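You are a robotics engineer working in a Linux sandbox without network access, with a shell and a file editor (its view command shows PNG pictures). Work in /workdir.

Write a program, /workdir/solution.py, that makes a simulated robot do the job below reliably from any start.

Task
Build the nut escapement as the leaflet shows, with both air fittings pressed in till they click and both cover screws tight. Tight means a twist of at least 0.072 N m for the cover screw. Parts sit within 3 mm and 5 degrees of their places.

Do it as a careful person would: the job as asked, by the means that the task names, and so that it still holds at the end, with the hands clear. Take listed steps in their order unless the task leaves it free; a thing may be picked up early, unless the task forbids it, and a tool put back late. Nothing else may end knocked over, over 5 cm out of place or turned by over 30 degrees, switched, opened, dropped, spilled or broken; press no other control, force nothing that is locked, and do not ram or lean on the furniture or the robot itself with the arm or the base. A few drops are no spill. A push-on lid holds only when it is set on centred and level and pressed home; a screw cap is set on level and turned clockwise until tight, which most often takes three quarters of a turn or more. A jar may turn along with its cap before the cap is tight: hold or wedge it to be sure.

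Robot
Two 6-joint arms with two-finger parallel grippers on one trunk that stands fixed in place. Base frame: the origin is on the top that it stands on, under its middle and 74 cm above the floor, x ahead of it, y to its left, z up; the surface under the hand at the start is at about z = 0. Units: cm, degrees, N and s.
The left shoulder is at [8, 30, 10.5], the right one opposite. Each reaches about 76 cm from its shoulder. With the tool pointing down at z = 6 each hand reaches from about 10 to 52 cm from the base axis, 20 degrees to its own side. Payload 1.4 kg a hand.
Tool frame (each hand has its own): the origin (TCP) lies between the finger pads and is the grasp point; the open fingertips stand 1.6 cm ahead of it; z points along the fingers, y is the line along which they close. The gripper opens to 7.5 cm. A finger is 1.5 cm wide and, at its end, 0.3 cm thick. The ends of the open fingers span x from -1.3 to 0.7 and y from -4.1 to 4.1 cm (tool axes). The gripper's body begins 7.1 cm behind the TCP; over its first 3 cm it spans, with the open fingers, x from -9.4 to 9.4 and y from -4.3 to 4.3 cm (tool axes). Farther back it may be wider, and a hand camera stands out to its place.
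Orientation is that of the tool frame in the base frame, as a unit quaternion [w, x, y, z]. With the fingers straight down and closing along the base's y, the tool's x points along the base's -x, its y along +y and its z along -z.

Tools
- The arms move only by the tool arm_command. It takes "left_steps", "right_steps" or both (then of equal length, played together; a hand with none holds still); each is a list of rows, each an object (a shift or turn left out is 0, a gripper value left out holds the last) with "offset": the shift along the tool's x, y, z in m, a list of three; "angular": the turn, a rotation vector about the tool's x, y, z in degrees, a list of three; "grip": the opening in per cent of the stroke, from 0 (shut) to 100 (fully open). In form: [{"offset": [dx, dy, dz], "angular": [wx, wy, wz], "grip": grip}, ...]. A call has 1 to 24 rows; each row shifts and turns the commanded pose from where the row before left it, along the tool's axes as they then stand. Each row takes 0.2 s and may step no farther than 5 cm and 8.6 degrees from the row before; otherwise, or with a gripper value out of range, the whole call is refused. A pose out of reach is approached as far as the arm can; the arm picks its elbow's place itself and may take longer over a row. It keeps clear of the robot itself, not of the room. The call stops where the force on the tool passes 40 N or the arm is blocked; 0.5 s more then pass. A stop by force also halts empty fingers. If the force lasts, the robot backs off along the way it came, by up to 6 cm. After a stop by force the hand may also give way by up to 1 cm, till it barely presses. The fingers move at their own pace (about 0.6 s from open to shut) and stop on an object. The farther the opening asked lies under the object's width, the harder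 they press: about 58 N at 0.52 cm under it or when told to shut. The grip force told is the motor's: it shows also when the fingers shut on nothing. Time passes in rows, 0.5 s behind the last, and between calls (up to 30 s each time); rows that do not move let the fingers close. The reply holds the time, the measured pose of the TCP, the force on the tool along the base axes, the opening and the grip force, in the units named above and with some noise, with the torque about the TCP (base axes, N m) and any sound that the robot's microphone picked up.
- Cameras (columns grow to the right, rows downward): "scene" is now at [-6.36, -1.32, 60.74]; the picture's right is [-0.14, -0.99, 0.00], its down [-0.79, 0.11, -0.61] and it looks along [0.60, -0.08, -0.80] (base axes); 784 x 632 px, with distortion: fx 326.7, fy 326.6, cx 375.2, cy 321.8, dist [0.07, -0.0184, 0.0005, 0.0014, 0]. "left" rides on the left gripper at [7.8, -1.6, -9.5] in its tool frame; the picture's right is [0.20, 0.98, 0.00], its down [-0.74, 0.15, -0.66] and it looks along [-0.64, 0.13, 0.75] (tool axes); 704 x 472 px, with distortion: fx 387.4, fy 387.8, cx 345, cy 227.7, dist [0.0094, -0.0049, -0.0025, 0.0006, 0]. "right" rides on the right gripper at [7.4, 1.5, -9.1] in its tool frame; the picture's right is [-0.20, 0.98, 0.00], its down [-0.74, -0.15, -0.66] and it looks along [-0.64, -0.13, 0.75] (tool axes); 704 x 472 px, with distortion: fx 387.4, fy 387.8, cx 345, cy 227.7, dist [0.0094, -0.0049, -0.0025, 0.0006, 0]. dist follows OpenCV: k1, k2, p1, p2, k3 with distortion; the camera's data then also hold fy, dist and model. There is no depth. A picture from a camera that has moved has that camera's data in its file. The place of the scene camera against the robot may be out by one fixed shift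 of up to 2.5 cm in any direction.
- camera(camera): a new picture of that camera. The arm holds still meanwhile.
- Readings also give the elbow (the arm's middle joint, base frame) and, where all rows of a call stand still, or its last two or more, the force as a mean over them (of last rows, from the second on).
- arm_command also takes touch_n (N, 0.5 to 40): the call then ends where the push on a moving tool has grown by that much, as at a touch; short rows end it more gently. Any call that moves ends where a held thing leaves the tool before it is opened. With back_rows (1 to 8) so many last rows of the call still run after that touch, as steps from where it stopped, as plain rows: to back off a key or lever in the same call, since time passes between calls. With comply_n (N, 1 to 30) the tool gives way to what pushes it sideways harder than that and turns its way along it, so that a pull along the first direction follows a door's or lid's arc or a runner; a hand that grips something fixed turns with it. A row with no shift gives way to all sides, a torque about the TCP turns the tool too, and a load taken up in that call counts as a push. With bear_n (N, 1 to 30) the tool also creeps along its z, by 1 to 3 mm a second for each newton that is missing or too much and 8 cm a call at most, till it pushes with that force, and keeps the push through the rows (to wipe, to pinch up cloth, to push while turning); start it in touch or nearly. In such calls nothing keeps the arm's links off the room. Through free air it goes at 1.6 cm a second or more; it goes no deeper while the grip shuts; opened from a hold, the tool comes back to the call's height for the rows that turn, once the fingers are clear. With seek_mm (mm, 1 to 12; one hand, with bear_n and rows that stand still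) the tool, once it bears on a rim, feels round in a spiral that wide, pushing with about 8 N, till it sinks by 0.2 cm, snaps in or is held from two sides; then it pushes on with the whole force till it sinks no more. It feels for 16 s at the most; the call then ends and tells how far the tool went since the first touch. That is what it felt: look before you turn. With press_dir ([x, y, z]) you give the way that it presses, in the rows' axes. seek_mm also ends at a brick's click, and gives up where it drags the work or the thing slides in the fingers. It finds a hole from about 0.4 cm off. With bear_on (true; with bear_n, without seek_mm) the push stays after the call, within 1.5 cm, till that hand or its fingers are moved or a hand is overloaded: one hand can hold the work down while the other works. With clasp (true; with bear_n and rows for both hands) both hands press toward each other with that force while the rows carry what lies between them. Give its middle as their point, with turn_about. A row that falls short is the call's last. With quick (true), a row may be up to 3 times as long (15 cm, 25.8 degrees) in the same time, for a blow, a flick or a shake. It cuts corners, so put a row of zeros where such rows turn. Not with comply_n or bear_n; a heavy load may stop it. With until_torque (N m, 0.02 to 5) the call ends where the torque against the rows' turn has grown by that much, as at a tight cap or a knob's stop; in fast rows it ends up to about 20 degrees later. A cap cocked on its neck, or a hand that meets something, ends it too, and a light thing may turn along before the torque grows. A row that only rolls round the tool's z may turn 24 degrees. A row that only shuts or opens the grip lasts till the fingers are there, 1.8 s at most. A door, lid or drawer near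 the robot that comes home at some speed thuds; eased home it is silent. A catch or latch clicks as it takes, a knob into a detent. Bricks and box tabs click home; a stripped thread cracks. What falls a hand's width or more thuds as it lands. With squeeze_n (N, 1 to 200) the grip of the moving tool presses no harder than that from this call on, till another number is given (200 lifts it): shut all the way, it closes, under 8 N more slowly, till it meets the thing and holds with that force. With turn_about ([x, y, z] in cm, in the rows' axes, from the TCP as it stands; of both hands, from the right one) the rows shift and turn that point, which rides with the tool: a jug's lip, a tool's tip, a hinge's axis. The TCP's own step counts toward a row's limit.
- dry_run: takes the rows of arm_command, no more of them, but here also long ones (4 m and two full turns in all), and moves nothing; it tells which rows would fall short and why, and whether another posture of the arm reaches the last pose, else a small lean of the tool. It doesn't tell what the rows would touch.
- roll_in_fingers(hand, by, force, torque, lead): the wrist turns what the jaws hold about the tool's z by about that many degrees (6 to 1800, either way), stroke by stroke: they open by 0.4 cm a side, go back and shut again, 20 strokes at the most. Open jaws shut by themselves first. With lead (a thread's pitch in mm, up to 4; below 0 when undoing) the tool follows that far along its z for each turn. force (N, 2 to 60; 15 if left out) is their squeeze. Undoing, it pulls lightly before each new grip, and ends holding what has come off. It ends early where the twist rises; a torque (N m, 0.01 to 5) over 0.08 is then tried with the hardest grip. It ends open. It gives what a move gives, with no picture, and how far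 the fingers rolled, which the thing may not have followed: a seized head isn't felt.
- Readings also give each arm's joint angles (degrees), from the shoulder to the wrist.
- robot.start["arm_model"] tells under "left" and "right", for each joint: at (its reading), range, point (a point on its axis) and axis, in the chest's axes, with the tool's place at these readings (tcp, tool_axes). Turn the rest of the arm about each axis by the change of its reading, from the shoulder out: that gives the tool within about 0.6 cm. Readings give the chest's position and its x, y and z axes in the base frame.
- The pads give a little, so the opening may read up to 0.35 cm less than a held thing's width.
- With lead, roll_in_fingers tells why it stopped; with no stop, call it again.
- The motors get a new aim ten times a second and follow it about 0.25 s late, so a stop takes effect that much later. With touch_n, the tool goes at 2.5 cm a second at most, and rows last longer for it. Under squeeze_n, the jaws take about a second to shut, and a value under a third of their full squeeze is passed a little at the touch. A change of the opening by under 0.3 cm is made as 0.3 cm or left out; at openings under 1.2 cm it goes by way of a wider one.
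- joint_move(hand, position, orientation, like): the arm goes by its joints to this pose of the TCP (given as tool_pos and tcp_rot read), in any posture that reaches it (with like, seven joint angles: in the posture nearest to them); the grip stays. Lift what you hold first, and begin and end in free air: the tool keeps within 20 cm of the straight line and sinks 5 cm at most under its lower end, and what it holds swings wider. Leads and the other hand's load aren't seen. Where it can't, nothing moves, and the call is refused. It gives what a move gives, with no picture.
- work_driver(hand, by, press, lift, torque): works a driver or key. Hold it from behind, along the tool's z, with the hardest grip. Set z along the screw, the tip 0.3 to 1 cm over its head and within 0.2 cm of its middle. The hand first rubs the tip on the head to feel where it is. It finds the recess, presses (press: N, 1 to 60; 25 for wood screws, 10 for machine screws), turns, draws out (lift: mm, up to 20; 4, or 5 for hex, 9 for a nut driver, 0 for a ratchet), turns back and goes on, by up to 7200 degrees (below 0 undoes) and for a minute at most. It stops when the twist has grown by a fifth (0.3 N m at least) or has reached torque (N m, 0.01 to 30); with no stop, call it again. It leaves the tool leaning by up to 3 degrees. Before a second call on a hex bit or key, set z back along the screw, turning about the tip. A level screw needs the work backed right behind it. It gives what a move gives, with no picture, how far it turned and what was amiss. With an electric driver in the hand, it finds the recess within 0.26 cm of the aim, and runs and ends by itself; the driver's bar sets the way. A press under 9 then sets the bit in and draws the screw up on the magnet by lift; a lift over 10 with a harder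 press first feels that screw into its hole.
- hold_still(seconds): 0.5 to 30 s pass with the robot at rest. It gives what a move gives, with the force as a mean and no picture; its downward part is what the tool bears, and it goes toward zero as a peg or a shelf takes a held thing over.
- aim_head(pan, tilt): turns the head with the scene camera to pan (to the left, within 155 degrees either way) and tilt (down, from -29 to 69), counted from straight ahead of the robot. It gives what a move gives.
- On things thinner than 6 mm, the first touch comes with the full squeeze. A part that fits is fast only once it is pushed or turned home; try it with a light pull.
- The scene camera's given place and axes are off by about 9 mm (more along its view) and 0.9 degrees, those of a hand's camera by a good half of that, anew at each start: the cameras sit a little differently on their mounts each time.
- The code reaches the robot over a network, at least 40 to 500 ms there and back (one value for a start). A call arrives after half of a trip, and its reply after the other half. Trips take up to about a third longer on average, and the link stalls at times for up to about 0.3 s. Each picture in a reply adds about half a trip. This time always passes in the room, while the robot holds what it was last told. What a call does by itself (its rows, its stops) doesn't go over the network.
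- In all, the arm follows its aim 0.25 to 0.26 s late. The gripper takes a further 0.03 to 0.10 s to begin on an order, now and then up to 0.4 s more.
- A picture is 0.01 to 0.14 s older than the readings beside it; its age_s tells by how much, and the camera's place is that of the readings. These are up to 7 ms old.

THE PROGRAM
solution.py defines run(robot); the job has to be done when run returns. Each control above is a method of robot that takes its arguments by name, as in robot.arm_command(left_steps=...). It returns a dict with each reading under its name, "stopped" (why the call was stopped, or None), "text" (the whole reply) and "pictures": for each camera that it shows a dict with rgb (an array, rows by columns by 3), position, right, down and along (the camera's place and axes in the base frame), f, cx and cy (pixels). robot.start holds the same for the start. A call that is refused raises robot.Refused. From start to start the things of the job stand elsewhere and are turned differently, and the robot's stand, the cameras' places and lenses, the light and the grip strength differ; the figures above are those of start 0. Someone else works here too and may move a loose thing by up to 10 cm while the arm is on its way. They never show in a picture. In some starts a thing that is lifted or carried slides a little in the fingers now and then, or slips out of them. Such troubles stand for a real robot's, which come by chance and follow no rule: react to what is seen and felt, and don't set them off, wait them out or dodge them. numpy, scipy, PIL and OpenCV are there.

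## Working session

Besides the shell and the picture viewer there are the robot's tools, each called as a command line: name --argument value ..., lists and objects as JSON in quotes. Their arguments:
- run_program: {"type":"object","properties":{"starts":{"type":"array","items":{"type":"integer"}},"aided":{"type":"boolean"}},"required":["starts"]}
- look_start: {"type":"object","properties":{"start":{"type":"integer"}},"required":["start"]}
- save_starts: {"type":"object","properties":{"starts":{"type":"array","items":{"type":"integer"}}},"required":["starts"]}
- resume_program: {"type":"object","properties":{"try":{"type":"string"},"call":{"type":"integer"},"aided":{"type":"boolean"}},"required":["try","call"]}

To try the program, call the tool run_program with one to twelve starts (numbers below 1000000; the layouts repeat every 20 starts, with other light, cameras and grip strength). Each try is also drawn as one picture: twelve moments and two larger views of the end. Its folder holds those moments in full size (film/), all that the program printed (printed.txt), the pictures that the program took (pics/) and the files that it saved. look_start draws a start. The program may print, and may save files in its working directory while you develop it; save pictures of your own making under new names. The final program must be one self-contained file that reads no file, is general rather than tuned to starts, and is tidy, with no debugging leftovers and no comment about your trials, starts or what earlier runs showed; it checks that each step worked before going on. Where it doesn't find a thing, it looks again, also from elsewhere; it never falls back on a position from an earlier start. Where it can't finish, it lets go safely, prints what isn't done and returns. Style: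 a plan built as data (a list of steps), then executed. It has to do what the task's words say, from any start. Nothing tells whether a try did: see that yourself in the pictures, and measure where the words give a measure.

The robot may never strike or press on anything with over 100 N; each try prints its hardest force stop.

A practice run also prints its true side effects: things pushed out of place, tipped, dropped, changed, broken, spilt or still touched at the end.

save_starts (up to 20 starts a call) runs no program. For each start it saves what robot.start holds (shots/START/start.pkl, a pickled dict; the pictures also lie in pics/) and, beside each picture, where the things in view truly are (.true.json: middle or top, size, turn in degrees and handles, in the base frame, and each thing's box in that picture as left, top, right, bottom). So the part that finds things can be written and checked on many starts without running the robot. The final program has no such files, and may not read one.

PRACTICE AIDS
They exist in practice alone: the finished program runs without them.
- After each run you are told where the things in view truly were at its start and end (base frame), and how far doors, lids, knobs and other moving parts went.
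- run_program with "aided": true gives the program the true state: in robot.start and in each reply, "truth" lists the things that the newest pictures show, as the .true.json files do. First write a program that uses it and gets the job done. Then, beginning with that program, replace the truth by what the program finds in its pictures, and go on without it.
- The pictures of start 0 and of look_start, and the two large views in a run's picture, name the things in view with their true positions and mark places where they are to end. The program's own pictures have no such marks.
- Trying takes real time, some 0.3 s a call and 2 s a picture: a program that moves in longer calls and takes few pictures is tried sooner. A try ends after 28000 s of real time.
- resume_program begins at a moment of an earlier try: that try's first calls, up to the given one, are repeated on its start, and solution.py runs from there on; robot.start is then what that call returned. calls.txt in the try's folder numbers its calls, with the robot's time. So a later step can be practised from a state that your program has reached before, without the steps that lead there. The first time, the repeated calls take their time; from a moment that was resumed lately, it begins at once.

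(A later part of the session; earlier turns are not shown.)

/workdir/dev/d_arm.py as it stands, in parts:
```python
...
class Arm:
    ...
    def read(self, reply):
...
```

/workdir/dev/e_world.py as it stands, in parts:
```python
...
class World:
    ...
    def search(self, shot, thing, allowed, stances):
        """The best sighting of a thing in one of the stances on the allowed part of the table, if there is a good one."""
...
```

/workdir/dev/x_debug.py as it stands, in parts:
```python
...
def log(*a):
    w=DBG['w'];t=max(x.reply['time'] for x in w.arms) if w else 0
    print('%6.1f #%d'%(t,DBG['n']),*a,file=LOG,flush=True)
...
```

```bash
cd /workdir/dev; cat f_plan.py
```

```text
from e_world import *


# ---------------------------------------------------------------------------
# Room for the hand: ways through the air, viewpoints and grasps
# ---------------------------------------------------------------------------

FINGERTIP = 1.47
PAD = np.array([0.12, 0.0, FINGERTIP - 0.55])
TIP_CORNERS = np.array([(0.72, 0.0, FINGERTIP), (-0.46, 0.0, FINGERTIP)])
TIP_ROOM = 0.1
PICK_GAP, RELEASE_GAP, TURNING_GAP = 1.0, 0.6, 1.8
PARKED = np.array([52.0, -20.0, 118.0, 60.0, 0.0, 0.0])
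SHOULDER = Shape().rod((0, 0, 0), (0, 0, 17), 4.6, "dark").box(span(4.8), span(11.3), (0, 0.8), "dark")
MAST = Shape().rod((-4, 0, 0), (-4, 0, 4), 6.0, "dark").rod((-4, 0, 0), (-5, 0, 60), 3.0, "dark")
WALL = Shape().box((-20, 90), (1, 20), (0, 60), "grey", weight=0)


@functools.lru_cache(maxsize=None)
def hand_points(opening):
    """Points of the hand, and the room that each of them needs."""
    points = np.vstack([np.vstack([block.corners, block.skin(0.25 - 0.11 * block.corners[:, 2].mean())[0]])
                        for block in hand_shape(opening).blocks])
    return points, 0.08 + 0.065 * (FINGERTIP - points[:, 2])


def elbow_room(world, arm, links):
    """Whether the wrist keeps off the wall and the other arm, which is parked."""
    motor, other = wrist_motor(arm.shoulder, links), next(each for each in world.arms if each is not arm)
    return (np.linalg.norm(motor - other.shoulder[:2], axis=-1) > 18.0) & (motor[..., 1] < world.sides[1] - 7.0)


class Room:
    """What stands in the way of one arm."""

    def __init__(self, world, arm):
        self.world, self.arm = world, arm
        self.tall = [(MAST, np.eye(4)), (WALL, shift(y=world.sides[1]))] + [(SHOULDER, shift(*other.shoulder[:2])) for other in world.arms]
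        self.things = world.known()
        self.tall += [(thing.shape, thing.pose) for thing in self.things if thing is world.leaflet]
        self.height = 1.3 + max([5.1] + [thing.top for thing in self.things if thing is not world.leaflet])
        self.height += 0.15 * arm.held.thing.shape.radius if arm.held else 0.0

    def ease(self, tool, opening, moved=None, moved_to=None):
        """How many times the room it needs the hand has, at the fingertips and farther up."""
        local, needs = hand_points(round(opening, 1))
        points = apply(tool, local)
        gaps = points[:, 2].copy()
        for shape, placed in self.tall + [(thing.shape, moved_to if thing is moved else thing.pose) for thing in self.things]:
            near = np.linalg.norm(points - apply(placed, shape.middle), axis=1) < shape.radius + 3
            if near.any():
                gaps[near] = np.minimum(gaps[near], shape.gap(apply(inverse(placed), points[near])))
        return (gaps / needs).min(), (gaps / needs)[needs > 0.4].min()

    def outline(self):
        """The corners of the hand and of what it holds."""
        corners = hand_shape(round(self.arm.opening, 1)).corners
        held = self.arm.held
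        return np.vstack([corners, apply(held.pose, held.thing.shape.corners)]) if held else corners

    def airy(self, tool, points):
        return all(shape.gap(apply(inverse(where) @ tool, points)).min() > 3.5 for shape, where in self.tall)

    def hover(self, tool):
        """Link angles that hold the tool over all things, as like that pose as the arm and the room allow."""
        corners, points = self.outline(), np.vstack([self.outline(), hand_points(STROKE)[0][::5]])
        outward = unit((tool[:3, 3] - self.arm.shoulder) * (1, 1, 0))
        for back in (0, 2, -2, 4, -4, 7, -7, 10, 15, 20):
            tools = np.array([pose(tool[:3, 3] - back * outward, rotation(np.cross(outward, Z) * lean) @ tool[:3, :3])
                              for lean in range(0, 60, 3)])
            tools[:, 2, 3] += np.maximum(self.height - (tools[:, 2, :3] @ corners.T).min(axis=1) - tools[:, 2, 3], 0)
            links = self.arm.links_for(tools)
            links[:, 5] = np.clip(links[:, 5], JOINT_LOW[5] + 2, JOINT_HIGH[5] - 2)
            for index in np.flatnonzero((joint_margin(links) > 1.5) & elbow_room(self.world, self.arm, links))[:1]:
                if self.airy(tools[index], points):
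                    return links[index]
        return PARKED * (self.arm.outward, 1, 1, 1, 1, 1)

    def way(self, start, goal):
        """Link angles on a way over all things from one hovering pose to another."""
        count = 1 + int(np.abs(goal - start)[:5].max() / 10)
        return [self.hover(self.arm.true_pose(links)) for links in np.linspace(start, goal, count + 1)[1:-1]] + [goal]

    def viewpoint(self, point, distance, roll=0.0, slant=0.0):
        """Link angles from which the camera has the point in view beside the fingers, and how poor that view is."""
        arm, options = self.arm, []
        azimuth = math.degrees(math.atan2(*(point - arm.shoulder)[1::-1]))
        for lean, spin, farther in itertools.product((-20, -10, 0, 10, 20, 30), (0, 35, -35, 70, -70), (0.8, 1, 1.25, 1.6, 2)):
            facing = turn(Z, azimuth) @ turn(Y, 180 - lean) @ turn(Z, wrap(roll + spin))
            sight = (facing @ arm.camera)[:3, :3] @ unit((0, -0.17, 1))
            tool = shift(*(point - farther * distance * sight - (facing @ arm.camera)[:3, 3])) @ facing
            links = arm.links_for(tool)
            if joint_margin(links) > 2 and links[2] < 135 and apply(tool, self.outline())[:, 2].min() > self.height:
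                options.append((abs(angle_between(sight, -Z) - slant) / 30 + abs(spin) / 70 + 3 * abs(math.log(farther)), len(options), tool))
        for cost, _, tool in sorted(options):
            if self.airy(tool, hand_points(STROKE)[0]) and elbow_room(self.world, arm, arm.links_for(tool)):
                return arm.links_for(tool), cost
        return None, math.inf


class Grip:
    """Where the pads meet a thing, the direction in which they close, the width between them and how the thing
    moves as they do, all in its own frame."""

    def __init__(self, point, axis, width, cost=0.0, settling=UPRIGHT, floor=0.0):
        self.point, self.axis, self.width = np.array(point, float), np.array(axis, float), width
        self.cost, self.settling, self.floor = cost, settling, floor


def round_grips(height, width, cost=0.0):
    return [Grip((0, 0, height), rotation(Z * angle) @ X, width, cost) for angle in range(0, 180, 15)]


def strip_grips(height, width):
    return [Grip((x, 0, height), Y, width, 0.25 * x * x) for x in (0, 2, -2, 4, -4)]


ONTO_EDGE = shift(z=2.4) @ turn(X, 2) @ shift(z=-2.4) @ turn(Z, 30)
GRIPS = {"plate": strip_grips(0.4, 4.8),
         "rail": strip_grips(0.5, 1.5) + [Grip((x, 0, 0.485), Z, 0.97, 2.0) for x in span(2.0)],
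         "cover": strip_grips(0.4, 4.8) + [Grip((2.6, 0, 1.3), axis, 1.88, 4.0, floor=0.77) for axis in (X, Y)],
         "guide": [Grip((0, y, 1.1), X, 2.0, abs(y)) for y in (0, 2, -2)] + [Grip((0, 0, 1.1), Y, 6.0, 1.0)],
         "shuttle": [Grip((0, 0.36, 2.5), X, 2.4), Grip((0, 0.36, 2.75), X, 2.4, 1.0), Grip((0, -2.75, 2.5), X, 2.4, 3.0),
                     Grip((0, 2.3, 0.5), X, 2.4, 3.0), Grip((0, -1.1, 1.9), Y, 4.4, 1.5)],
         "cylinder": [Grip((0, y, 1.7), X, 3.0, 1.5 * abs(y + 0.2)) for y in (-0.2, 1.2, -1.4)]
         + [Grip((x, 0, 1.6), Y, 4.4, 3.0) for x in span(1.4)],
         "sensor": round_grips(4.0, 1.36) + round_grips(2.8, 1.2, 2.5),
         "screw": round_grips(3.65, 0.88),
         "fitting": [Grip((0, 0, height), X, 1.28, 3 * abs(height - 1.6), ONTO_EDGE) for height in (1.6, 1.3, 1.9, 2.1)]
         + [Grip((aside, 0, 1.35), Z, 2.7, 1.0 + abs(aside)) for aside in (0, 0.35, -0.35)]}
TIPS, LEANS = (0, 10, -10, 20, -20, 30, -30, 37, -37, 43, -43, 50, -50), (0, 12, -12, 24, -24)


class Grasp:
    """One arm's hold on a thing: 'tool' is the pose of the tool in the thing's frame, and 'holding' the same once the
    thing has settled in the fingers. It is 'square' if the pads lie flat."""

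    def __init__(self, arm, grip, tool, cost=0.0, square=True):
        self.arm, self.grip, self.tool, self.cost, self.square = arm, grip, tool, cost, square
        self.holding = inverse(grip.settling) @ tool


def grasps_of(thing, arms, placed, grips=None):
    """The grasps on a thing that lies so: its grips, each with the tool tipped and leaning by various angles."""
    up = placed[2, :3] if tilt_of(placed) > 45 else Z
    floor = (thing.shape.corners @ up).min()
    for grip, way, tip, lean in itertools.product(grips or GRIPS[thing.name.split()[-1]], (1, -1), TIPS, LEANS):
        if abs(grip.axis @ up) > 0.52 or lean and (abs(grip.axis @ up) > 0.2 or grip.width * abs(lean) > 60):
            continue
        down = unit(grip.axis * (grip.axis @ up) - up)
        axes = np.array([np.cross(way * grip.axis, down), way * grip.axis, down]).T @ rotation(X * lean) @ rotation(Y * tip)
        tool = pose(grip.point - axes @ PAD, axes)
        for normal, level in ((up, floor), (Z, grip.floor)):
            lowest = (apply(tool, TIP_CORNERS) @ normal).min() - (grip.width + PICK_GAP) / 2 * abs(axes[:, 1] @ normal)
            tool[:3, 3] += normal * max(level + TIP_ROOM - lowest, 0.0) * (normal is up or tilt_of(placed) < 45)
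        slid = max(apply(inverse(tool), grip.point)[2] - FINGERTIP + 0.1, 0.0)
        if slid < 0.25:
            for arm in arms:
                yield Grasp(arm, grip, tool, grip.cost + (tip / 28) ** 2 + abs(lean) / 3 + 10 * slid, lean == 0)


def clears_table(grasp, placed):
    points, needs = hand_points(round(min(grasp.grip.width + PICK_GAP, STROKE), 1))
    return (apply(placed @ grasp.tool, points)[:, 2] > 0.9 * needs).all()


def toppling(shape, placed):
    """A stance just over the table from which a thing that now lies on its side falls upright."""
    up = placed[2, :3]
    angle = math.degrees(math.atan2((shape.corners @ unit(up * (1, 1, 0))).max(), shape.middle[2])) - 15.0
    return raised(lying(shape, turn(unit(np.cross(up, Z)), angle)), 0.5)


def circling(point, yaws):
    """Tool poses that point straight down, with the middle of the fingertips at that point."""
    return np.array([flat(*point, yaw) @ turn(Y, 180) @ shift(-PAD[0], 0, -FINGERTIP) for yaw in yaws])


class Planner:
    """Chooses grasps and spots. 'failed' lists the arms and link angles at which something went wrong, and 'barred'
    those at which the robot would meet itself. 'reluctance' grows each time that the thing in hand is put down."""

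    def __init__(self, world):
        self.world, self.failed, self.barred, self.reluctance = world, [], [], 0.0

    def rooms(self):
        return {arm: Room(self.world, arm) for arm in self.world.arms}

    def strain(self, arm, tools, rise=2.5):
        """What the joint limits and earlier failures cost at these tool poses and when lifting from them."""
        links = arm.links_for(tools)
        margin = np.minimum(joint_margin(links), joint_margin(arm.links_for(raised(tools, rise))) + 2.0)
        costs = 8.0 / np.maximum(margin, 1.0) + 10.0 * np.maximum(3.5 - margin, 0) + np.maximum(links[..., 2] - 128, 0) / 8
        costs = costs + sum(4.0 * (np.abs(links - other).max(axis=-1) < 14) for each, other in self.failed if each is arm)
        for other in (other for each, other in self.barred if each is arm):
            margin = margin * (np.abs(links - other).max(axis=-1) > 5)
        return np.where((margin > 1.0) & (tools[..., 2, 2] < -0.5) & elbow_room(self.world, arm, links), costs, math.inf)

    def within_reach(self, thing, placed, grips=None):
        """The grasps on a thing placed so and their costs, the cheapest first."""
        options = []
        for arm in self.world.arms:
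            grasps = list(grasps_of(thing, [arm], placed, grips))
            costs = self.strain(arm, placed @ np.array([grasp.tool for grasp in grasps]).reshape(-1, 4, 4))
            options += [(grasp.cost + cost, grasp) for cost, grasp in zip(costs, grasps) if cost < math.inf]
        return sorted(options, key=lambda option: option[0])

    def crowding(self, room, thing, grasp, placed, gap, settled=False):
        tool = placed @ (grasp.holding if settled else grasp.tool)
        tips, body = room.ease(tool, min(grasp.grip.width + gap, STROKE), thing, placed)
        return 2.0 / body + 30.0 * max(1.0 - tips, 0.0) if tips > 0.6 else math.inf

    def pick_crowding(self, room, thing, grasp, placed):
        roomy = self.crowding(room, thing, grasp, placed, PICK_GAP)
        return roomy if roomy < 2.0 else min(roomy, 2.0 + self.crowding(room, thing, grasp, placed, RELEASE_GAP))

    def seat_cost(self, room, thing, grasp, seats, rise):
        """The cost of the best of the seats for that grasp, and its index. A slim thing is hard to aim from the side."""
        tools = seats @ grasp.holding
        sight = (tools @ grasp.arm.camera)[:, 2, 2]
        costs = self.strain(grasp.arm, tools, rise) + 6.0 * np.maximum(sight + 0.6, 0)
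        if thing.period <= 60 and thing.stands:
            costs += 40.0 * (tools[:, 2, 2] > -0.85) + 40.0 * (tools[:, 2, 2] > -0.58)
        options = [(costs[index] + self.crowding(room, thing, grasp, seats[index], RELEASE_GAP, True), index)
                   for index in np.argsort(costs)[:14] if costs[index] < math.inf]
        return min(options, key=lambda option: option[0], default=(math.inf, 0))

    def next_move(self, thing, seats, rise):
        """A grasp and where it takes the thing: to one of the seats, or else to a spot on the table that leads there."""
        rooms, placed = self.rooms(), thing.guess()
        starts, best = [], (math.inf, None, None)
        for cost, grasp in self.within_reach(thing, placed):
            if cost > best[0] or len(starts) > 150:
                break
            cost += self.pick_crowding(rooms[grasp.arm], thing, grasp, placed)
            starts += [(cost, grasp)] * bool(cost < math.inf)
            if grasp.square and cost < best[0]:
                more, index = self.seat_cost(rooms[grasp.arm], thing, grasp, seats, rise)
                best = min(best, (cost + more, grasp, seats[index]), key=lambda move: move[0])
        if best[0] > 7.0 + self.reluctance:
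            staged = self.staging(thing, placed, sorted(starts, key=lambda start: start[0]), seats, rise)
            if staged[0] + self.reluctance < best[0]:
                return staged[1], staged[2], False
        return best[1], best[2], True

    def better_hold(self, arm, seats, rise):
        """A spot on the table for the held thing, if its hold no longer suits its seats and a new one may."""
        held, grasp = arm.held, arm.held.grasp(arm)
        cost = self.seat_cost(Room(self.world, arm), held.thing, grasp, seats, rise)[0] - self.reluctance
        if cost < 8.0 or held.swung:
            return self.way_back(arm) if held.swung else None
        staged = self.staging(held.thing, arm.true_pose() @ inverse(grasp.tool), [(0.0, grasp)], seats, rise)
        return staged[2] if staged[0] < cost + 4.0 else self.way_back(arm) if cost == math.inf else None

    def open_spots(self, thing):
        """Poses at all yaws on the bare table, and the room that each spot leaves about the thing."""
        space = cv2.distanceTransform(np.pad(self.world.bare, 1).astype(np.uint8), cv2.DIST_L2, 5)[1:-1:2, 1:-1:2] - thing.shape.radius
        free = (space > 2) & (TABLE[::2, ::2, 0] > 15)
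        return np.array([[flat(*spot, yaw) for yaw in range(0, 360, 20)] for spot in TABLE[::2, ::2][free]]), space[free]

    def way_back(self, arm):
        """Where the held thing can be left: where it came from or, for a screw, where it has room to fall over."""
        poses, space = self.open_spots(arm.held.thing)
        if arm.held.thing not in self.world.screws or not len(poses):
            return arm.held.origin
        far = np.abs(np.linalg.norm(poses[..., :2, 3] - arm.shoulder[:2], axis=-1) - 28.0)
        costs = self.strain(arm, poses @ inverse(arm.held.pose)) + 30.0 / space[:, None] + far / 5
        return poses[np.unravel_index(costs.argmin(), costs.shape)]

    def from_above(self, thing, grips, spent):
        """The grasp on a standing thing that can press hardest on it; it closes another way than the spent ones."""
        rooms, placed, options = self.rooms(), thing.pose, []
        for cost, grasp in self.within_reach(thing, placed, grips):
            if grasp.cost < 0.6:
                arm, links = grasp.arm, grasp.arm.links_for(placed @ grasp.tool)
                levers = joint_effects(arm.shoulder, links, apply(tool_pose(arm.shoulder, links), PAD))[2]
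                cost += 3 * norm(levers / STIFFNESS) + sum(4 * (axis @ placed[:3, :3] @ grasp.grip.axis) ** 2 for axis in spent)
                options.append((cost, len(options), grasp))
        return next((grasp for _, _, grasp in sorted(options)
                     if self.crowding(rooms[grasp.arm], thing, grasp, placed, PICK_GAP) < math.inf), None)

    def stroke(self, thing, point):
        """The arm and the tool's yaws for the longest clockwise stroke about a screw whose head is to end at that point."""
        yaws = np.arange(360, -200, -8)
        tools, options = circling(point + 0.5 * Z, yaws), []
        for arm in self.world.arms:
            room, links = Room(self.world, arm), arm.links_for(tools)
            margins = np.minimum(joint_margin(links), joint_margin(arm.links_for(raised(tools, 2.5))) + 3)
            margins *= elbow_room(self.world, arm, links)
            margins *= [margin > 5 and room.ease(tool, TURNING_GAP)[0] > 1 for margin, tool in zip(margins, tools)]
            options += [(count + margins[first:first + count].min() / 5, arm, yaws[first:first + count])
                        for first in range(45) for count in (25, 19, 13, 7) if margins[first:first + count].min() > 5]
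        return max(options, default=(0, None, None), key=lambda option: option[0])[1:]

    def staging(self, thing, placed, starts, seats, rise):
        """The cost, first grasp and spot for taking a thing to its seat by way of the table, as it lies or stood up."""
        rooms, best = self.rooms(), (math.inf, None, None)
        spot_poses, space = self.open_spots(thing)
        alike = int(np.argmax([stance[2, :3] @ placed[2, :3] for stance in thing.stable]))
        ways = [(thing.stable[index],) * 2 for index in {0, alike}]
        ways += [(toppling(thing.shape, placed), UPRIGHT)] if alike and thing.period > 60 else []
        for way in ways if len(space) else []:
            release, rest = (shift(*(-apply(stance, thing.shape.middle) * (1, 1, 0))) @ stance for stance in way)
            usable = [(cost, grasp) for cost, grasp in starts if (release @ grasp.tool)[2, 2] < -0.6 and clears_table(grasp, release)][:10]
            ends = [(grasp.cost + self.seat_cost(rooms[grasp.arm], thing, grasp, seats, rise)[0], grasp)
                    for grasp in grasps_of(thing, self.world.arms, rest)
                    if usable and grasp.square and grasp.cost < 5 and clears_table(grasp, rest)]
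            ends = sorted((end for end in ends if end[0] < math.inf), key=lambda end: end[0])[:8]
            if not ends:
                continue
            stages = [(usable, spot_poses @ release), (ends, spot_poses @ rest)]
            first, second = tables = [np.array([cost + self.strain(grasp.arm, poses @ grasp.tool) for cost, grasp in options])
                                      for options, poses in stages]
            costs = 5.0 / space[:, None] + np.linalg.norm(spot_poses[..., :3, 3] - placed[:3, 3], axis=-1) / 40
            costs = costs + first.min(axis=0) + sum(np.roll(second.min(axis=0), off, axis=1) for off in (-1, 0, 1)) / 3
            for index in zip(*np.unravel_index(np.argsort(costs, axis=None)[:300], costs.shape)):
                if costs[index] + 1.0 < best[0]:
                    chosen = [(options[table[:, index[0], index[1]].argmin()][1], poses[index]) for (options, poses), table in zip(stages, tables)]
                    crowding = sum(self.crowding(rooms[grasp.arm], thing, grasp, where, PICK_GAP) for grasp, where in chosen)
                    best = min(best, (costs[index] + crowding, *chosen[0]), key=lambda move: move[0])
        return best
```

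```bash
cd /workdir; sed -n '178,300p' runs/033_start86/log.txt | grep -vE "  base |trim True|forget" | cut -c1-175 
```

```text
 418.5 #49   seen stand [ 36.81 -26.7    1.19] yaw -90 tilt 0 sup 0.92 in 0.93 out 0.97 vis 0.73  
 418.5 #49   seen first fitting [ 26.27 -16.21   0.56] yaw -79 tilt 88 sup 0.77 in 0.90 out 0.99 vis 1.00  
 418.5 #49   plan first fitting ('right', array([0. , 0. , 1.6]), 'tilt 0', array([ 31.,   7., 121.,  48.,  -0.,  20.])) False [ 28.87 -20.04   0.52]
 423.7 #49 CLOSE_ON
 425.1 #50   seen first fitting [ 26.43 -16.11   0.48] yaw -79 tilt 88 sup 0.79 in 0.94 out 0.99 vis 1.00  
 429.8 #50   closed True 1.05 1.28
 429.8 #50 SET_DOWN
 436.3 #51   held first fitting [ 0.01 -0.02  0.01  1.37  1.07 -0.66] sup 0.76 n 64 open 1.05 true err [ 0.1   0.04 -0.19] tilt 88.4/88
 439.3 #51   height -0.17 off [ 0.04 -0.22  0.04  0.12 -0.15  0.02] lag [ 0.64  1.27  0.5  -0.82  0.38  0.57] F [ 1.3 -1.6  4.5]
 439.3 #51 LET_GO
 447.9 #52   seen stand [ 36.71 -26.73   1.17] yaw -90 tilt 0 sup 0.92 in 0.94 out 0.93 vis 0.74  
 447.9 #52   seen holder [ 42.69 -23.45   1.29] yaw 91 tilt 0 sup 0.90 in 0.99 out 0.98 vis 0.37  unsure
 447.9 #52   seen first fitting [ 27.45 -19.3    0.53] yaw -140 tilt 88 sup 0.70 in 0.81 out 0.98 vis 0.95  unsure
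 451.9 #53   seen stand [ 36.7  -26.71   1.19] yaw -90 tilt 0 sup 0.92 in 0.95 out 0.90 vis 0.85  
 451.9 #53   seen first fitting [ 27.5  -19.18   0.57] yaw -146 tilt 88 sup 0.71 in 0.85 out 0.98 vis 1.00  
 451.9 #53   seen second fitting [ 19.48 -28.71   0.54] yaw 91 tilt 88 sup 0.82 in 0.80 out 0.99 vis 0.95  
 451.9 #53   plan first fitting ('left', array([0. , 0. , 1.9]), 'tilt 43', array([-68.,  32.,  94.,   8.,  -6.,  -9.])) True None
 463.9 #53 CLOSE_ON
 465.4 #54   seen first fitting [ 27.69 -19.67   0.75] yaw -146 tilt 88 sup 0.78 in 0.75 out 1.00 vis 1.00  
 470.2 #54   trim False 3 [-0.06  0.12 -0.14  0.41 -0.15  0.37] bias [ 0.12  0.15  0.02 -0.51 -0.05  0.03] fr [0.29 1.15 1.01 0.81 0.6  0.58]
 476.1 #54   closed True 1.05 1.28
 476.1 #54 ENTER
 484.5 #55   held first fitting [ 0.03  0.05 -0.03  0.61 -0.4  -0.39] sup 0.84 n 54 open 1.05 true err [ 0.26 -0.18 -0.75] tilt 11.5/12
 484.5 #55   host cylinder [4.54 4.72 1.78 0.28 0.06 0.08]
 493.7 #55   trim False 6 [-0.06  0.17 -0.05 -0.08  0.53 -0.46] bias [-0.1  -0.34  0.03 -0.07  0.4   0.18] fr [0.3  1.36 1.12 0.76 0.88 0.52]
 493.7 #56   held first fitting [ 0.03  0.05 -0.03  0.54 -0.44 -0.36] sup 0.82 n 55 open 1.05 true err [ 0.05 -0.04 -0.41] tilt 11.6/11
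 493.7 #56   host cylinder [4.54 4.74 1.78 0.28 0.05 0.14]
 496.8 #57   held first fitting [ 0.03  0.07 -0.04  3.22 -0.42 -2.85] sup 0.80 n 54 open 1.05 true err [ 0.1  -0.05 -0.38] tilt 11.0/11
 496.8 #57   host cylinder [4.54 4.74 1.78 0.28 0.05 0.07]
 506.6 #57   height 0.12 off [ 0.09 -0.06  0.12 -0.38 -0.43 -0.09] lag [ 0.45  1.23  1.27 -1.02  1.36  0.55] F [ 0.  -1.3  2. ]
 506.6 #57 LET_GO
 511.4 #58 SITS first fitting False
 511.4 #58 SETBACK the first fitting doesn't sit in its place
 511.4 #58 RECOVER
 522.8 #59 SITS first fitting False
 526.0 #60 SITS first fitting False
 529.3 #61   seen driver [46.75 -2.63  1.55] yaw -82 tilt 0 sup 0.64 in 0.69 out 0.99 vis 0.95  unsure
 529.3 #61   seen holder [ 42.98 -23.24   1.3 ] yaw 91 tilt 0 sup 0.89 in 0.97 out 0.98 vis 0.73  
 529.3 #61   seen first fitting [ 35.95 -11.18   2.36] yaw -179 tilt 86 sup 0.86 in 0.90 out 0.51 vis 0.81 loose unsure
 537.5 #62   seen driver [47.03 -2.57  1.11] yaw -81 tilt 3 sup 0.67 in 0.68 out 0.99 vis 0.76 loose unsure
 537.5 #62   seen stand [ 36.81 -26.73   1.18] yaw -90 tilt 0 sup 0.93 in 0.95 out 0.80 vis 0.67  
 537.5 #62   seen holder [ 42.91 -23.4    1.27] yaw 92 tilt 0 sup 0.89 in 0.97 out 0.95 vis 0.74  
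 537.5 #62   seen first fitting [ 35.77 -11.38   2.38] yaw -179 tilt 86 sup 0.86 in 0.90 out 0.50 vis 0.84 loose unsure
 541.4 #63   seen driver [46.84 -2.6   1.53] yaw -82 tilt 0 sup 0.71 in 0.81 out 0.98 vis 0.61  
 541.4 #63   seen holder [ 42.97 -23.36   1.29] yaw 91 tilt 0 sup 0.91 in 0.91 out 0.56 vis 0.95  
 541.4 #63   seen first fitting [ 35.92 -11.24   2.39] yaw -177 tilt 88 sup 0.75 in 0.77 out 0.35 vis 0.96 loose 
 541.4 #63   plan first fitting ('right', array([0. , 0. , 1.6]), 'tilt 20', array([ 29.,  19., 100.,  51., -20., -58.])) False [18.87 -8.04  0.52]
 554.0 #63 CLOSE_ON
 555.2 #64   seen first fitting [ 35.9  -11.36   2.45] yaw -178 tilt 92 sup 0.83 in 0.91 out 0.30 vis 0.98 loose 
 561.3 #64   closed True 1.09 1.28
 561.3 #64 SET_DOWN
 567.5 #65   held first fitting [ 0.01  0.03  0.01  6.4  -1.21 -2.25] sup 0.76 n 71 open 1.09 true err [-0.04 -0.    0.04] tilt 89.4/86
 570.7 #65   height -0.02 off [-0.04  0.01  0.01 -0.38  0.09 -0.17] lag [ 0.01  1.39  0.86 -1.21 -0.55 -0.36] F [-0.6  1.4  4.9]
 570.7 #65 LET_GO
 579.7 #66   seen first fitting [18.02 -7.13  0.53] yaw -136 tilt 88 sup 0.80 in 0.82 out 1.00 vis 0.83  
 579.7 #66   plan first fitting ('left', array([0. , 0. , 1.9]), 'tilt 37', array([-77.,   9., 124.,  11., -15., -26.])) True None
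 593.9 #66 CLOSE_ON
 595.4 #67   seen first fitting [18.2  -7.4   0.75] yaw -138 tilt 88 sup 0.84 in 0.83 out 0.99 vis 1.00  
 602.6 #67   trim False 4 [ 0.07 -0.18  0.02 -0.58  0.04  0.1 ] bias [ 0.23 -0.04  0.13 -1.16 -0.23  0.22] fr [0.29 1.44 1.05 0.94 1.03 0.68]
 604.8 #67   closed True 1.05 1.28
 604.8 #67 ENTER
 612.5 #68   held first fitting [ 0.1   0.02  0.01 -2.57  0.13  2.04] sup 0.81 n 50 open 1.05 true err [ 0.14 -0.12 -0.55] tilt 11.4/12
 612.5 #68   host cylinder [4.53 4.73 1.78 0.29 0.05 0.16]
 617.8 #69   held first fitting [ 0.1   0.01  0.   -3.75 -0.08  2.91] sup 0.83 n 50 open 1.05 true err [ 0.08  0.08 -0.28] tilt 11.4/12
 617.8 #69   host cylinder [4.54 4.75 1.78 0.28 0.05 0.13]
 625.0 #69   height 0.23 off [ 0.16 -0.11  0.23 -0.15 -0.05  0.1 ] lag [ 0.4   0.92  1.36 -1.45  1.4  -0.55] F [-0.5 -0.4  1.7]
 625.0 #69 LET_GO
 629.9 #70 SITS first fitting False
 629.9 #70 SETBACK the first fitting doesn't sit in its place
 629.9 #70 RECOVER
 641.0 #71 SITS first fitting False
 644.2 #72 SITS first fitting False
 647.6 #73   seen driver [46.57 -1.52  1.55] yaw -82 tilt 0 sup 0.69 in 0.82 out 0.99 vis 0.92  
 647.6 #73   seen holder [ 43.04 -23.2    1.3 ] yaw 91 tilt 0 sup 0.89 in 0.96 out 0.98 vis 0.74  
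 657.5 #74   seen driver [46.44 -2.03  1.72] yaw -75 tilt 7 sup 0.70 in 0.84 out 0.99 vis 0.76 loose 
 668.2 #75   seen driver [46.92 -2.64  1.63] yaw -80 tilt 0 sup 0.66 in 0.65 out 0.99 vis 0.84  
 683.4 #76   seen leaflet [64.61  0.31 13.45] yaw -89 tilt 0 sup 0.95 in 0.94 out 0.54 vis 1.00  
 683.4 #76   seen sensor [ 55.41 -26.25   2.51] yaw 31 tilt 0 sup 0.81 in 0.62 out 0.95 vis 1.00  
 683.4 #77   seen first fitting [ 21.04 -28.6    0.56] yaw 93 tilt 88 sup 0.91 in 0.79 out 0.99 vis 0.57  
 692.9 #78   seen stand [ 36.59 -26.7    1.17] yaw -90 tilt 0 sup 0.92 in 0.96 out 0.96 vis 0.75  
 692.9 #78   seen second fitting [ 19.46 -28.65   0.54] yaw 91 tilt 88 sup 0.78 in 0.89 out 0.99 vis 1.00  
 699.2 #79   seen cover rest [41.72 25.57  0.41] yaw 62 tilt 0 sup 0.88 in 0.67 out 0.96 vis 0.44  
 699.2 #79   seen first fitting [54.62 13.33  0.6 ] yaw 177 tilt 88 sup 0.65 in 0.81 out 0.73 vis 0.98  
```

```bash
cd /workdir/dev; sed -n '/def close_on/,/def seats/p' g_work.py | tail -72
```

```text
        before = inverse(arm.true_pose()) @ placed
        arm.grip(0.0)
        arm.grip(0.0)
        if not -min(0.45, 0.27 * grasp.grip.width) < arm.opening - grasp.grip.width < 0.25:
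            raise Setback(f"the fingers missed the {thing.name}")
        point, axis = apply(before, grasp.grip.point), before[:3, :3] @ grasp.grip.axis
        squared = shift(point[0], 0, point[2]) @ pose(matrix=swing(axis, np.sign(axis[1]) * Y)) @ shift(*-point) @ before
        arm.held = Held(thing, grasp.grip, squared @ grasp.grip.settling)
        thing.forget()
        thing.lifted = True
        arm.change_load()
        return True

    # -- Putting down ---------------------------------------------------------

    def carry(self, arm, placed):
        """Brings the held thing to that pose, which is in free air."""
        goal = placed @ inverse(arm.held.pose)
        self.rise(arm)
        self.go(arm, Room(self.world, arm).hover(goal))
        self.descend(arm, goal)

    def let_go(self, arm, backing=0.0):
        """Opens the fingers, draws them back along their length by so much and lifts the hand."""
        held = arm.held
        held.thing.pose, held.thing.stance = arm.true_pose() @ held.pose, None
        arm.held = None
        arm.grip(min(held.grip.width + RELEASE_GAP, STROKE))
        arm.change_load()
        if backing:
            self.insist(arm, arm.glide(arm.true_pose() @ shift(z=-backing), 0.5))
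        self.rise(arm)

    def set_down(self, arm, spot):
        held, corners = arm.held, arm.held.thing.shape.corners
        placed = spot @ held.grip.settling
        placed = raised(placed, apply(spot, corners)[:, 2].min() - apply(placed, corners)[:, 2].min())
        self.trying = [(arm, arm.links_for(placed @ inverse(held.pose)))]
        self.carry(arm, raised(placed, 1.5))
        held.measure(self.look(arm))
        goal = placed @ inverse(held.pose)
        self.insist(arm, arm.glide(raised(goal, 0.3), 0.7))
        for depth in (0.2, 0.5):
            self.insist(arm, arm.glide(raised(goal, -depth), 0.3, free=False))
            if self.height_over(arm, placed) < 0.3:
                break
        if self.height_over(arm, placed) > 0.7:
            raise Setback(f"the {held.thing.name} doesn't come down on the table")
        self.let_go(arm, 1.5)
        held.thing.pose, held.thing.confirmed = spot, False
        self.planner.reluctance += 4.0

    def fetch(self, step):
        """Picks the thing up, by way of the table if need be, in a grasp that can take it to its seat."""
        thing, arm = self.world.things[step.thing], self.holder()
        if arm:
            spot = self.planner.better_hold(arm, *self.goal(step))
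            if spot is None:
                return arm
            self.set_down(arm, spot)
        for _ in range(4):
            spot = self.take(thing, *self.goal(step))
            if spot is None:
                return self.holder()
            self.set_down(self.holder(), spot)
        raise Setback(f"no grasp takes the {thing.name} to its seat")

    def goal(self, step):
        """The poses in which the thing is let go, and how far above them it has to be held first."""
        return raised(self.seats(step), step.drop), step.entry - step.drop + 0.8

    def seats(self, step):
```

```bash
cd /workdir/dev; cat mo.py; python3 mo.py 033_start86 57,58,69,70,71,72 3 0.45
```

```text
import sys,glob,cv2
from mont import mont
run=glob.glob(f'/workdir/runs/{sys.argv[1]}*')[0];ims=[]
for n in sys.argv[2].split(','):
    im=cv2.imread(f'{run}/o{int(n):03d}.jpg')
    if len(sys.argv)>5:
        x0,y0,x1,y1=map(int,sys.argv[5].split(','));im=im[y0:y1,x0:x1].copy();cv2.putText(im,n,(5,28),0,1,(0,255,255),2)
    ims.append(im)
mont(ims,int(sys.argv[3]),'/workdir/tmp/a.png',float(sys.argv[4]))
```

View /workdir/tmp/a.png

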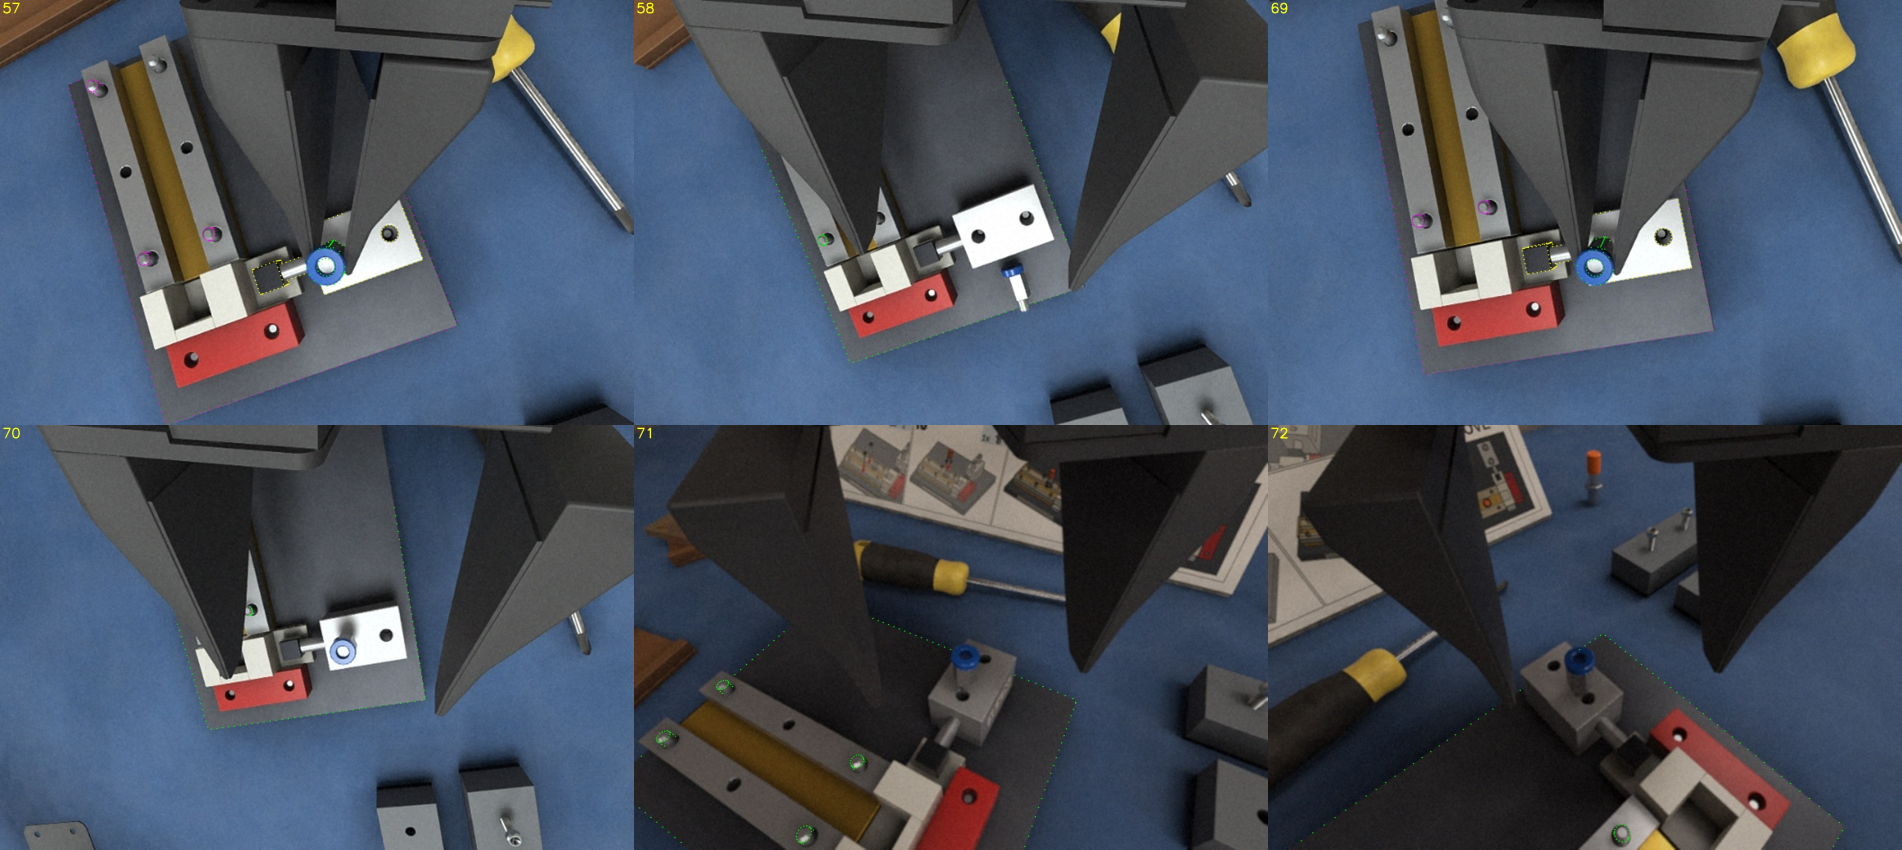

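```bash
cd /workdir/dev; python3 mo.py 033_start86 54,67 2 0.45; cat > t81.py <<'E'
import re,glob,sys
import numpy as np
rows=[]
for d in sorted(glob.glob('/workdir/runs/029_*')+glob.glob('/workdir/runs/033_*')):
    L=open(d+'/log.txt').read().split('\n');plan=held=seen=None;hs=[]
    for l in L:
        if re.search(r'plan \w+ fitting \(',l): plan=re.search(r"array\(\[(.*?)\]\), 'tilt (\d+)",l).groups()
        if re.search(r'seen \w+ fitting',l): seen=l
        if 'CLOSE_ON' in l: pass
        if ' closed ' in l and seen: z=re.search(r'\[(.*?)\]',seen).group(1).split()[2]
        if 'ENTER' in l: hs=[];held=None
        if re.search(r'held \w+ fitting',l) and 'true err' in l: held=re.search(r'true err \[(.*?)\]',l).group(1);sup=re.search(r'sup (\S+) n (\d+)',l).groups()
        m=re.search(r'height (\S+) off \[(.*?)\]',l)
        if m: hs.append((m.group(1),m.group(2).split()[:2]))
        m=re.search(r'SITS \w+ fitting (\w+)',l)
        if m and hs and held:
            print(d[-12:].strip('/'),' '.join(plan[0].split()),plan[1],'z',z,'err',' '.join(held.split()),sup[1],[h[0] for h in hs],' '.join(hs[-1][1]),m.group(1));hs=[]
E
python3 t81.py
```

```text
029_start48 0. , 0. , 1.9 43 z 0.55 err 0.08 0.04 -0.19 54 ['-0.18'] -0.09 0.05 True
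029_start48 0. , 0. , 1.9 43 z 0.52 err 0.04 -0.1 -0.25 51 ['0.29'] -0.04 -0.18 True
029_start54 0. , 0. , 1.9 37 z 0.51 err 0.03 0.08 0.02 49 ['0.12'] -0.09 -0.06 True
029_start54 0. , 0. , 1.9 43 z 0.64 err 0.08 0.05 -0.12 52 ['-0.06'] -0.05 0.01 True
029_start56 0. , 0. , 1.9 37 z 0.41 err 0.3 0.18 -0.06 52 ['0.11'] -0.04 0.1 True
029_start56 0. , 0. , 1.9 37 z 0.54 err 0.41 0.11 -0.2 53 ['-0.12'] 0.02 -0.08 True
029_start60 0. , 0. , 1.9 37 z 0.63 err 0.09 0.02 -0.25 53 ['0.13'] -0.05 -0.08 True
029_start60 0. , 0. , 1.9 43 z 0.57 err 0.09 -0.05 -0.22 39 ['-0.11'] 0.18 -0.08 True
029_start62 0. , 0. , 2.1 43 z 0.62 err 0.08 0.01 -0.12 41 ['-0.09'] -0.01 -0. True
029_start62 0. , 0. , 1.9 43 z 0.46 err 0.12 -0.01 -0.36 50 ['-0.10'] 0.05 -0.08 True
029_start64 0. , 0. , 1.9 37 z 0.58 err 0.16 0.04 -0.24 48 ['-0.11'] -0.04 -0.09 True
029_start64 0. , 0. , 1.9 43 z 0.57 err 0.07 0.1 -0.04 49 ['0.78', '0.14'] -0.01 -0.03 True
029_start67 0. , 0. , 1.9 37 z 0.49 err 0.07 0.03 -0.05 53 ['-0.02'] 0.03 0.01 True
029_start67 0. , 0. , 1.9 43 z 0.56 err 0.15 0. -0.65 39 ['0.01'] -0.13 -0.06 False
029_start67 0. , 0. , 1.9 30 z 0.44 err 0.2 -0.01 0.06 80 ['0.33'] 0.02 -0.29 False
029_start70 0. , 0. , 1.9 43 z 0.49 err 0.08 0.08 -0.06 45 ['0.04'] 0.04 -0.07 True
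029_start70 0. , 0. , 1.9 37 z 0.79 err 0.12 -0.04 -0.23 50 ['-0.21'] -0.05 -0.04 True
029_start73 0. , 0. , 1.9 37 z 0.53 err -0.04 0.07 -0.04 51 ['0.04'] 0.09 -0.05 True
029_start73 0. , 0. , 1.9 37 z 0.52 err 0.01 0.06 -0.21 49 ['0.40', '0.45', '0.49', '0.05'] 0.07 0.04 True
029_start75 0. , 0. , 1.9 43 z 0.47 err 0.1 0.03 -0.29 38 ['-0.23'] 0.1 -0.05 True
029_start75 0. , 0. , 1.9 37 z 0.5 err 0.07 0.01 -0.24 52 ['-0.13'] 0.09 -0.13 True
029_start79 0. , 0. , 1.9 43 z 0.57 err 0.09 -0.05 -0.22 54 ['-0.09'] 0.09 -0.07 True
029_start79 0. , 0. , 1.9 43 z 0.69 err 0.15 -0.04 -0.22 52 ['0.41', '0.44', '0.31'] 0.05 -0.27 True
033_start54 0. , 0. , 1.9 37 z 0.58 err 0.02 0.01 0.03 53 ['0.18'] -0.05 0.04 True
033_start54 0. , 0. , 1.9 43 z 0.57 err 0.06 0.08 -0.23 51 ['-0.04'] -0.08 -0.02 True
033_start58 0. , 0. , 1.9 37 z 0.65 err 0.03 0.04 -0.27 49 ['-0.00'] -0.07 0.03 True
033_start58 0. , 0. , 1.9 37 z 0.61 err 0.06 0.07 0.03 51 ['-0.01'] -0.15 0.06 True
033_start60 0. , 0. , 1.9 37 z 0.59 err 0.08 0.01 -0.33 56 ['0.42', '0.56', '0.50', '0.53', '0.06'] -0.13 -0.08 True
033_start60 0. , 0. , 1.9 43 z 0.53 err 0.09 -0.08 -0.24 43 ['0.39', '-0.13'] 0.17 -0.07 True
033_start82 0. , 0. , 2.1 43 z 0.7 err 0.02 0.04 -0.22 40 ['0.44', '0.47', '-0.03'] -0.08 -0.09 True
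033_start82 0. , 0. , 1.9 43 z 0.46 err 0.15 0.03 -0.18 52 ['0.50', '-0.09'] 0.08 -0.13 True
033_start85 0. , 0. , 1.9 43 z 0.54 err 0.07 0.12 -0.11 45 ['-0.04'] 0.11 -0.05 True
033_start85 0. , 0. , 1.9 43 z 0.6 err 0.09 0.07 -0.11 42 ['-0.00'] -0.04 -0.03 True
033_start86 0. , 0. , 1.9 43 z 0.75 err 0.1 -0.05 -0.38 54 ['0.12'] 0.09 -0.06 False
033_start86 0. , 0. , 1.9 37 z 0.75 err 0.08 0.08 -0.28 50 ['0.23'] 0.16 -0.11 False
033_start88 0. , 0. , 1.9 43 z 0.67 err 0.04 -0.03 -0.33 40 ['-0.12'] 0.08 -0.07 True
033_start88 0. , 0. , 1.9 43 z 0.58 err 0.08 0.11 -0.25 51 ['0.02'] -0.16 0.04 True
033_start89 0. , 0. , 1.9 37 z 0.55 err 0.11 0. -0.28 56 ['0.42', '0.40', '0.30'] -0.15 -0.13 True
033_start89 0. , 0. , 1.9 37 z 0.46 err 0.18 -0.08 -0.33 53 ['-0.01'] 0. -0.01 True
033_start91 0. , 0. , 1.9 37 z 0.51 err -0.13 0.2 0.15 52 ['0.25'] 0.04 -0.11 False
033_start91 0. , 0. , 1.9 37 z 0.58 err 0.09 0.02 -0.15 50 ['0.46', '-0.07'] -0.08 0.08 True
033_start92 0. , 0. , 1.9 43 z 0.55 err 0.1 -0.02 -0.2 41 ['-0.12'] 0.12 -0.1 True
033_start92 0. , 0. , 1.9 43 z 0.5 err 0.01 -0.06 -0.32 42 ['-0.15'] 0.04 -0.02 True
033_start99 0. , 0. , 1.9 43 z 0.58 err 0.07 0.03 -0.21 39 ['-0.05'] 0.09 -0.09 True
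```

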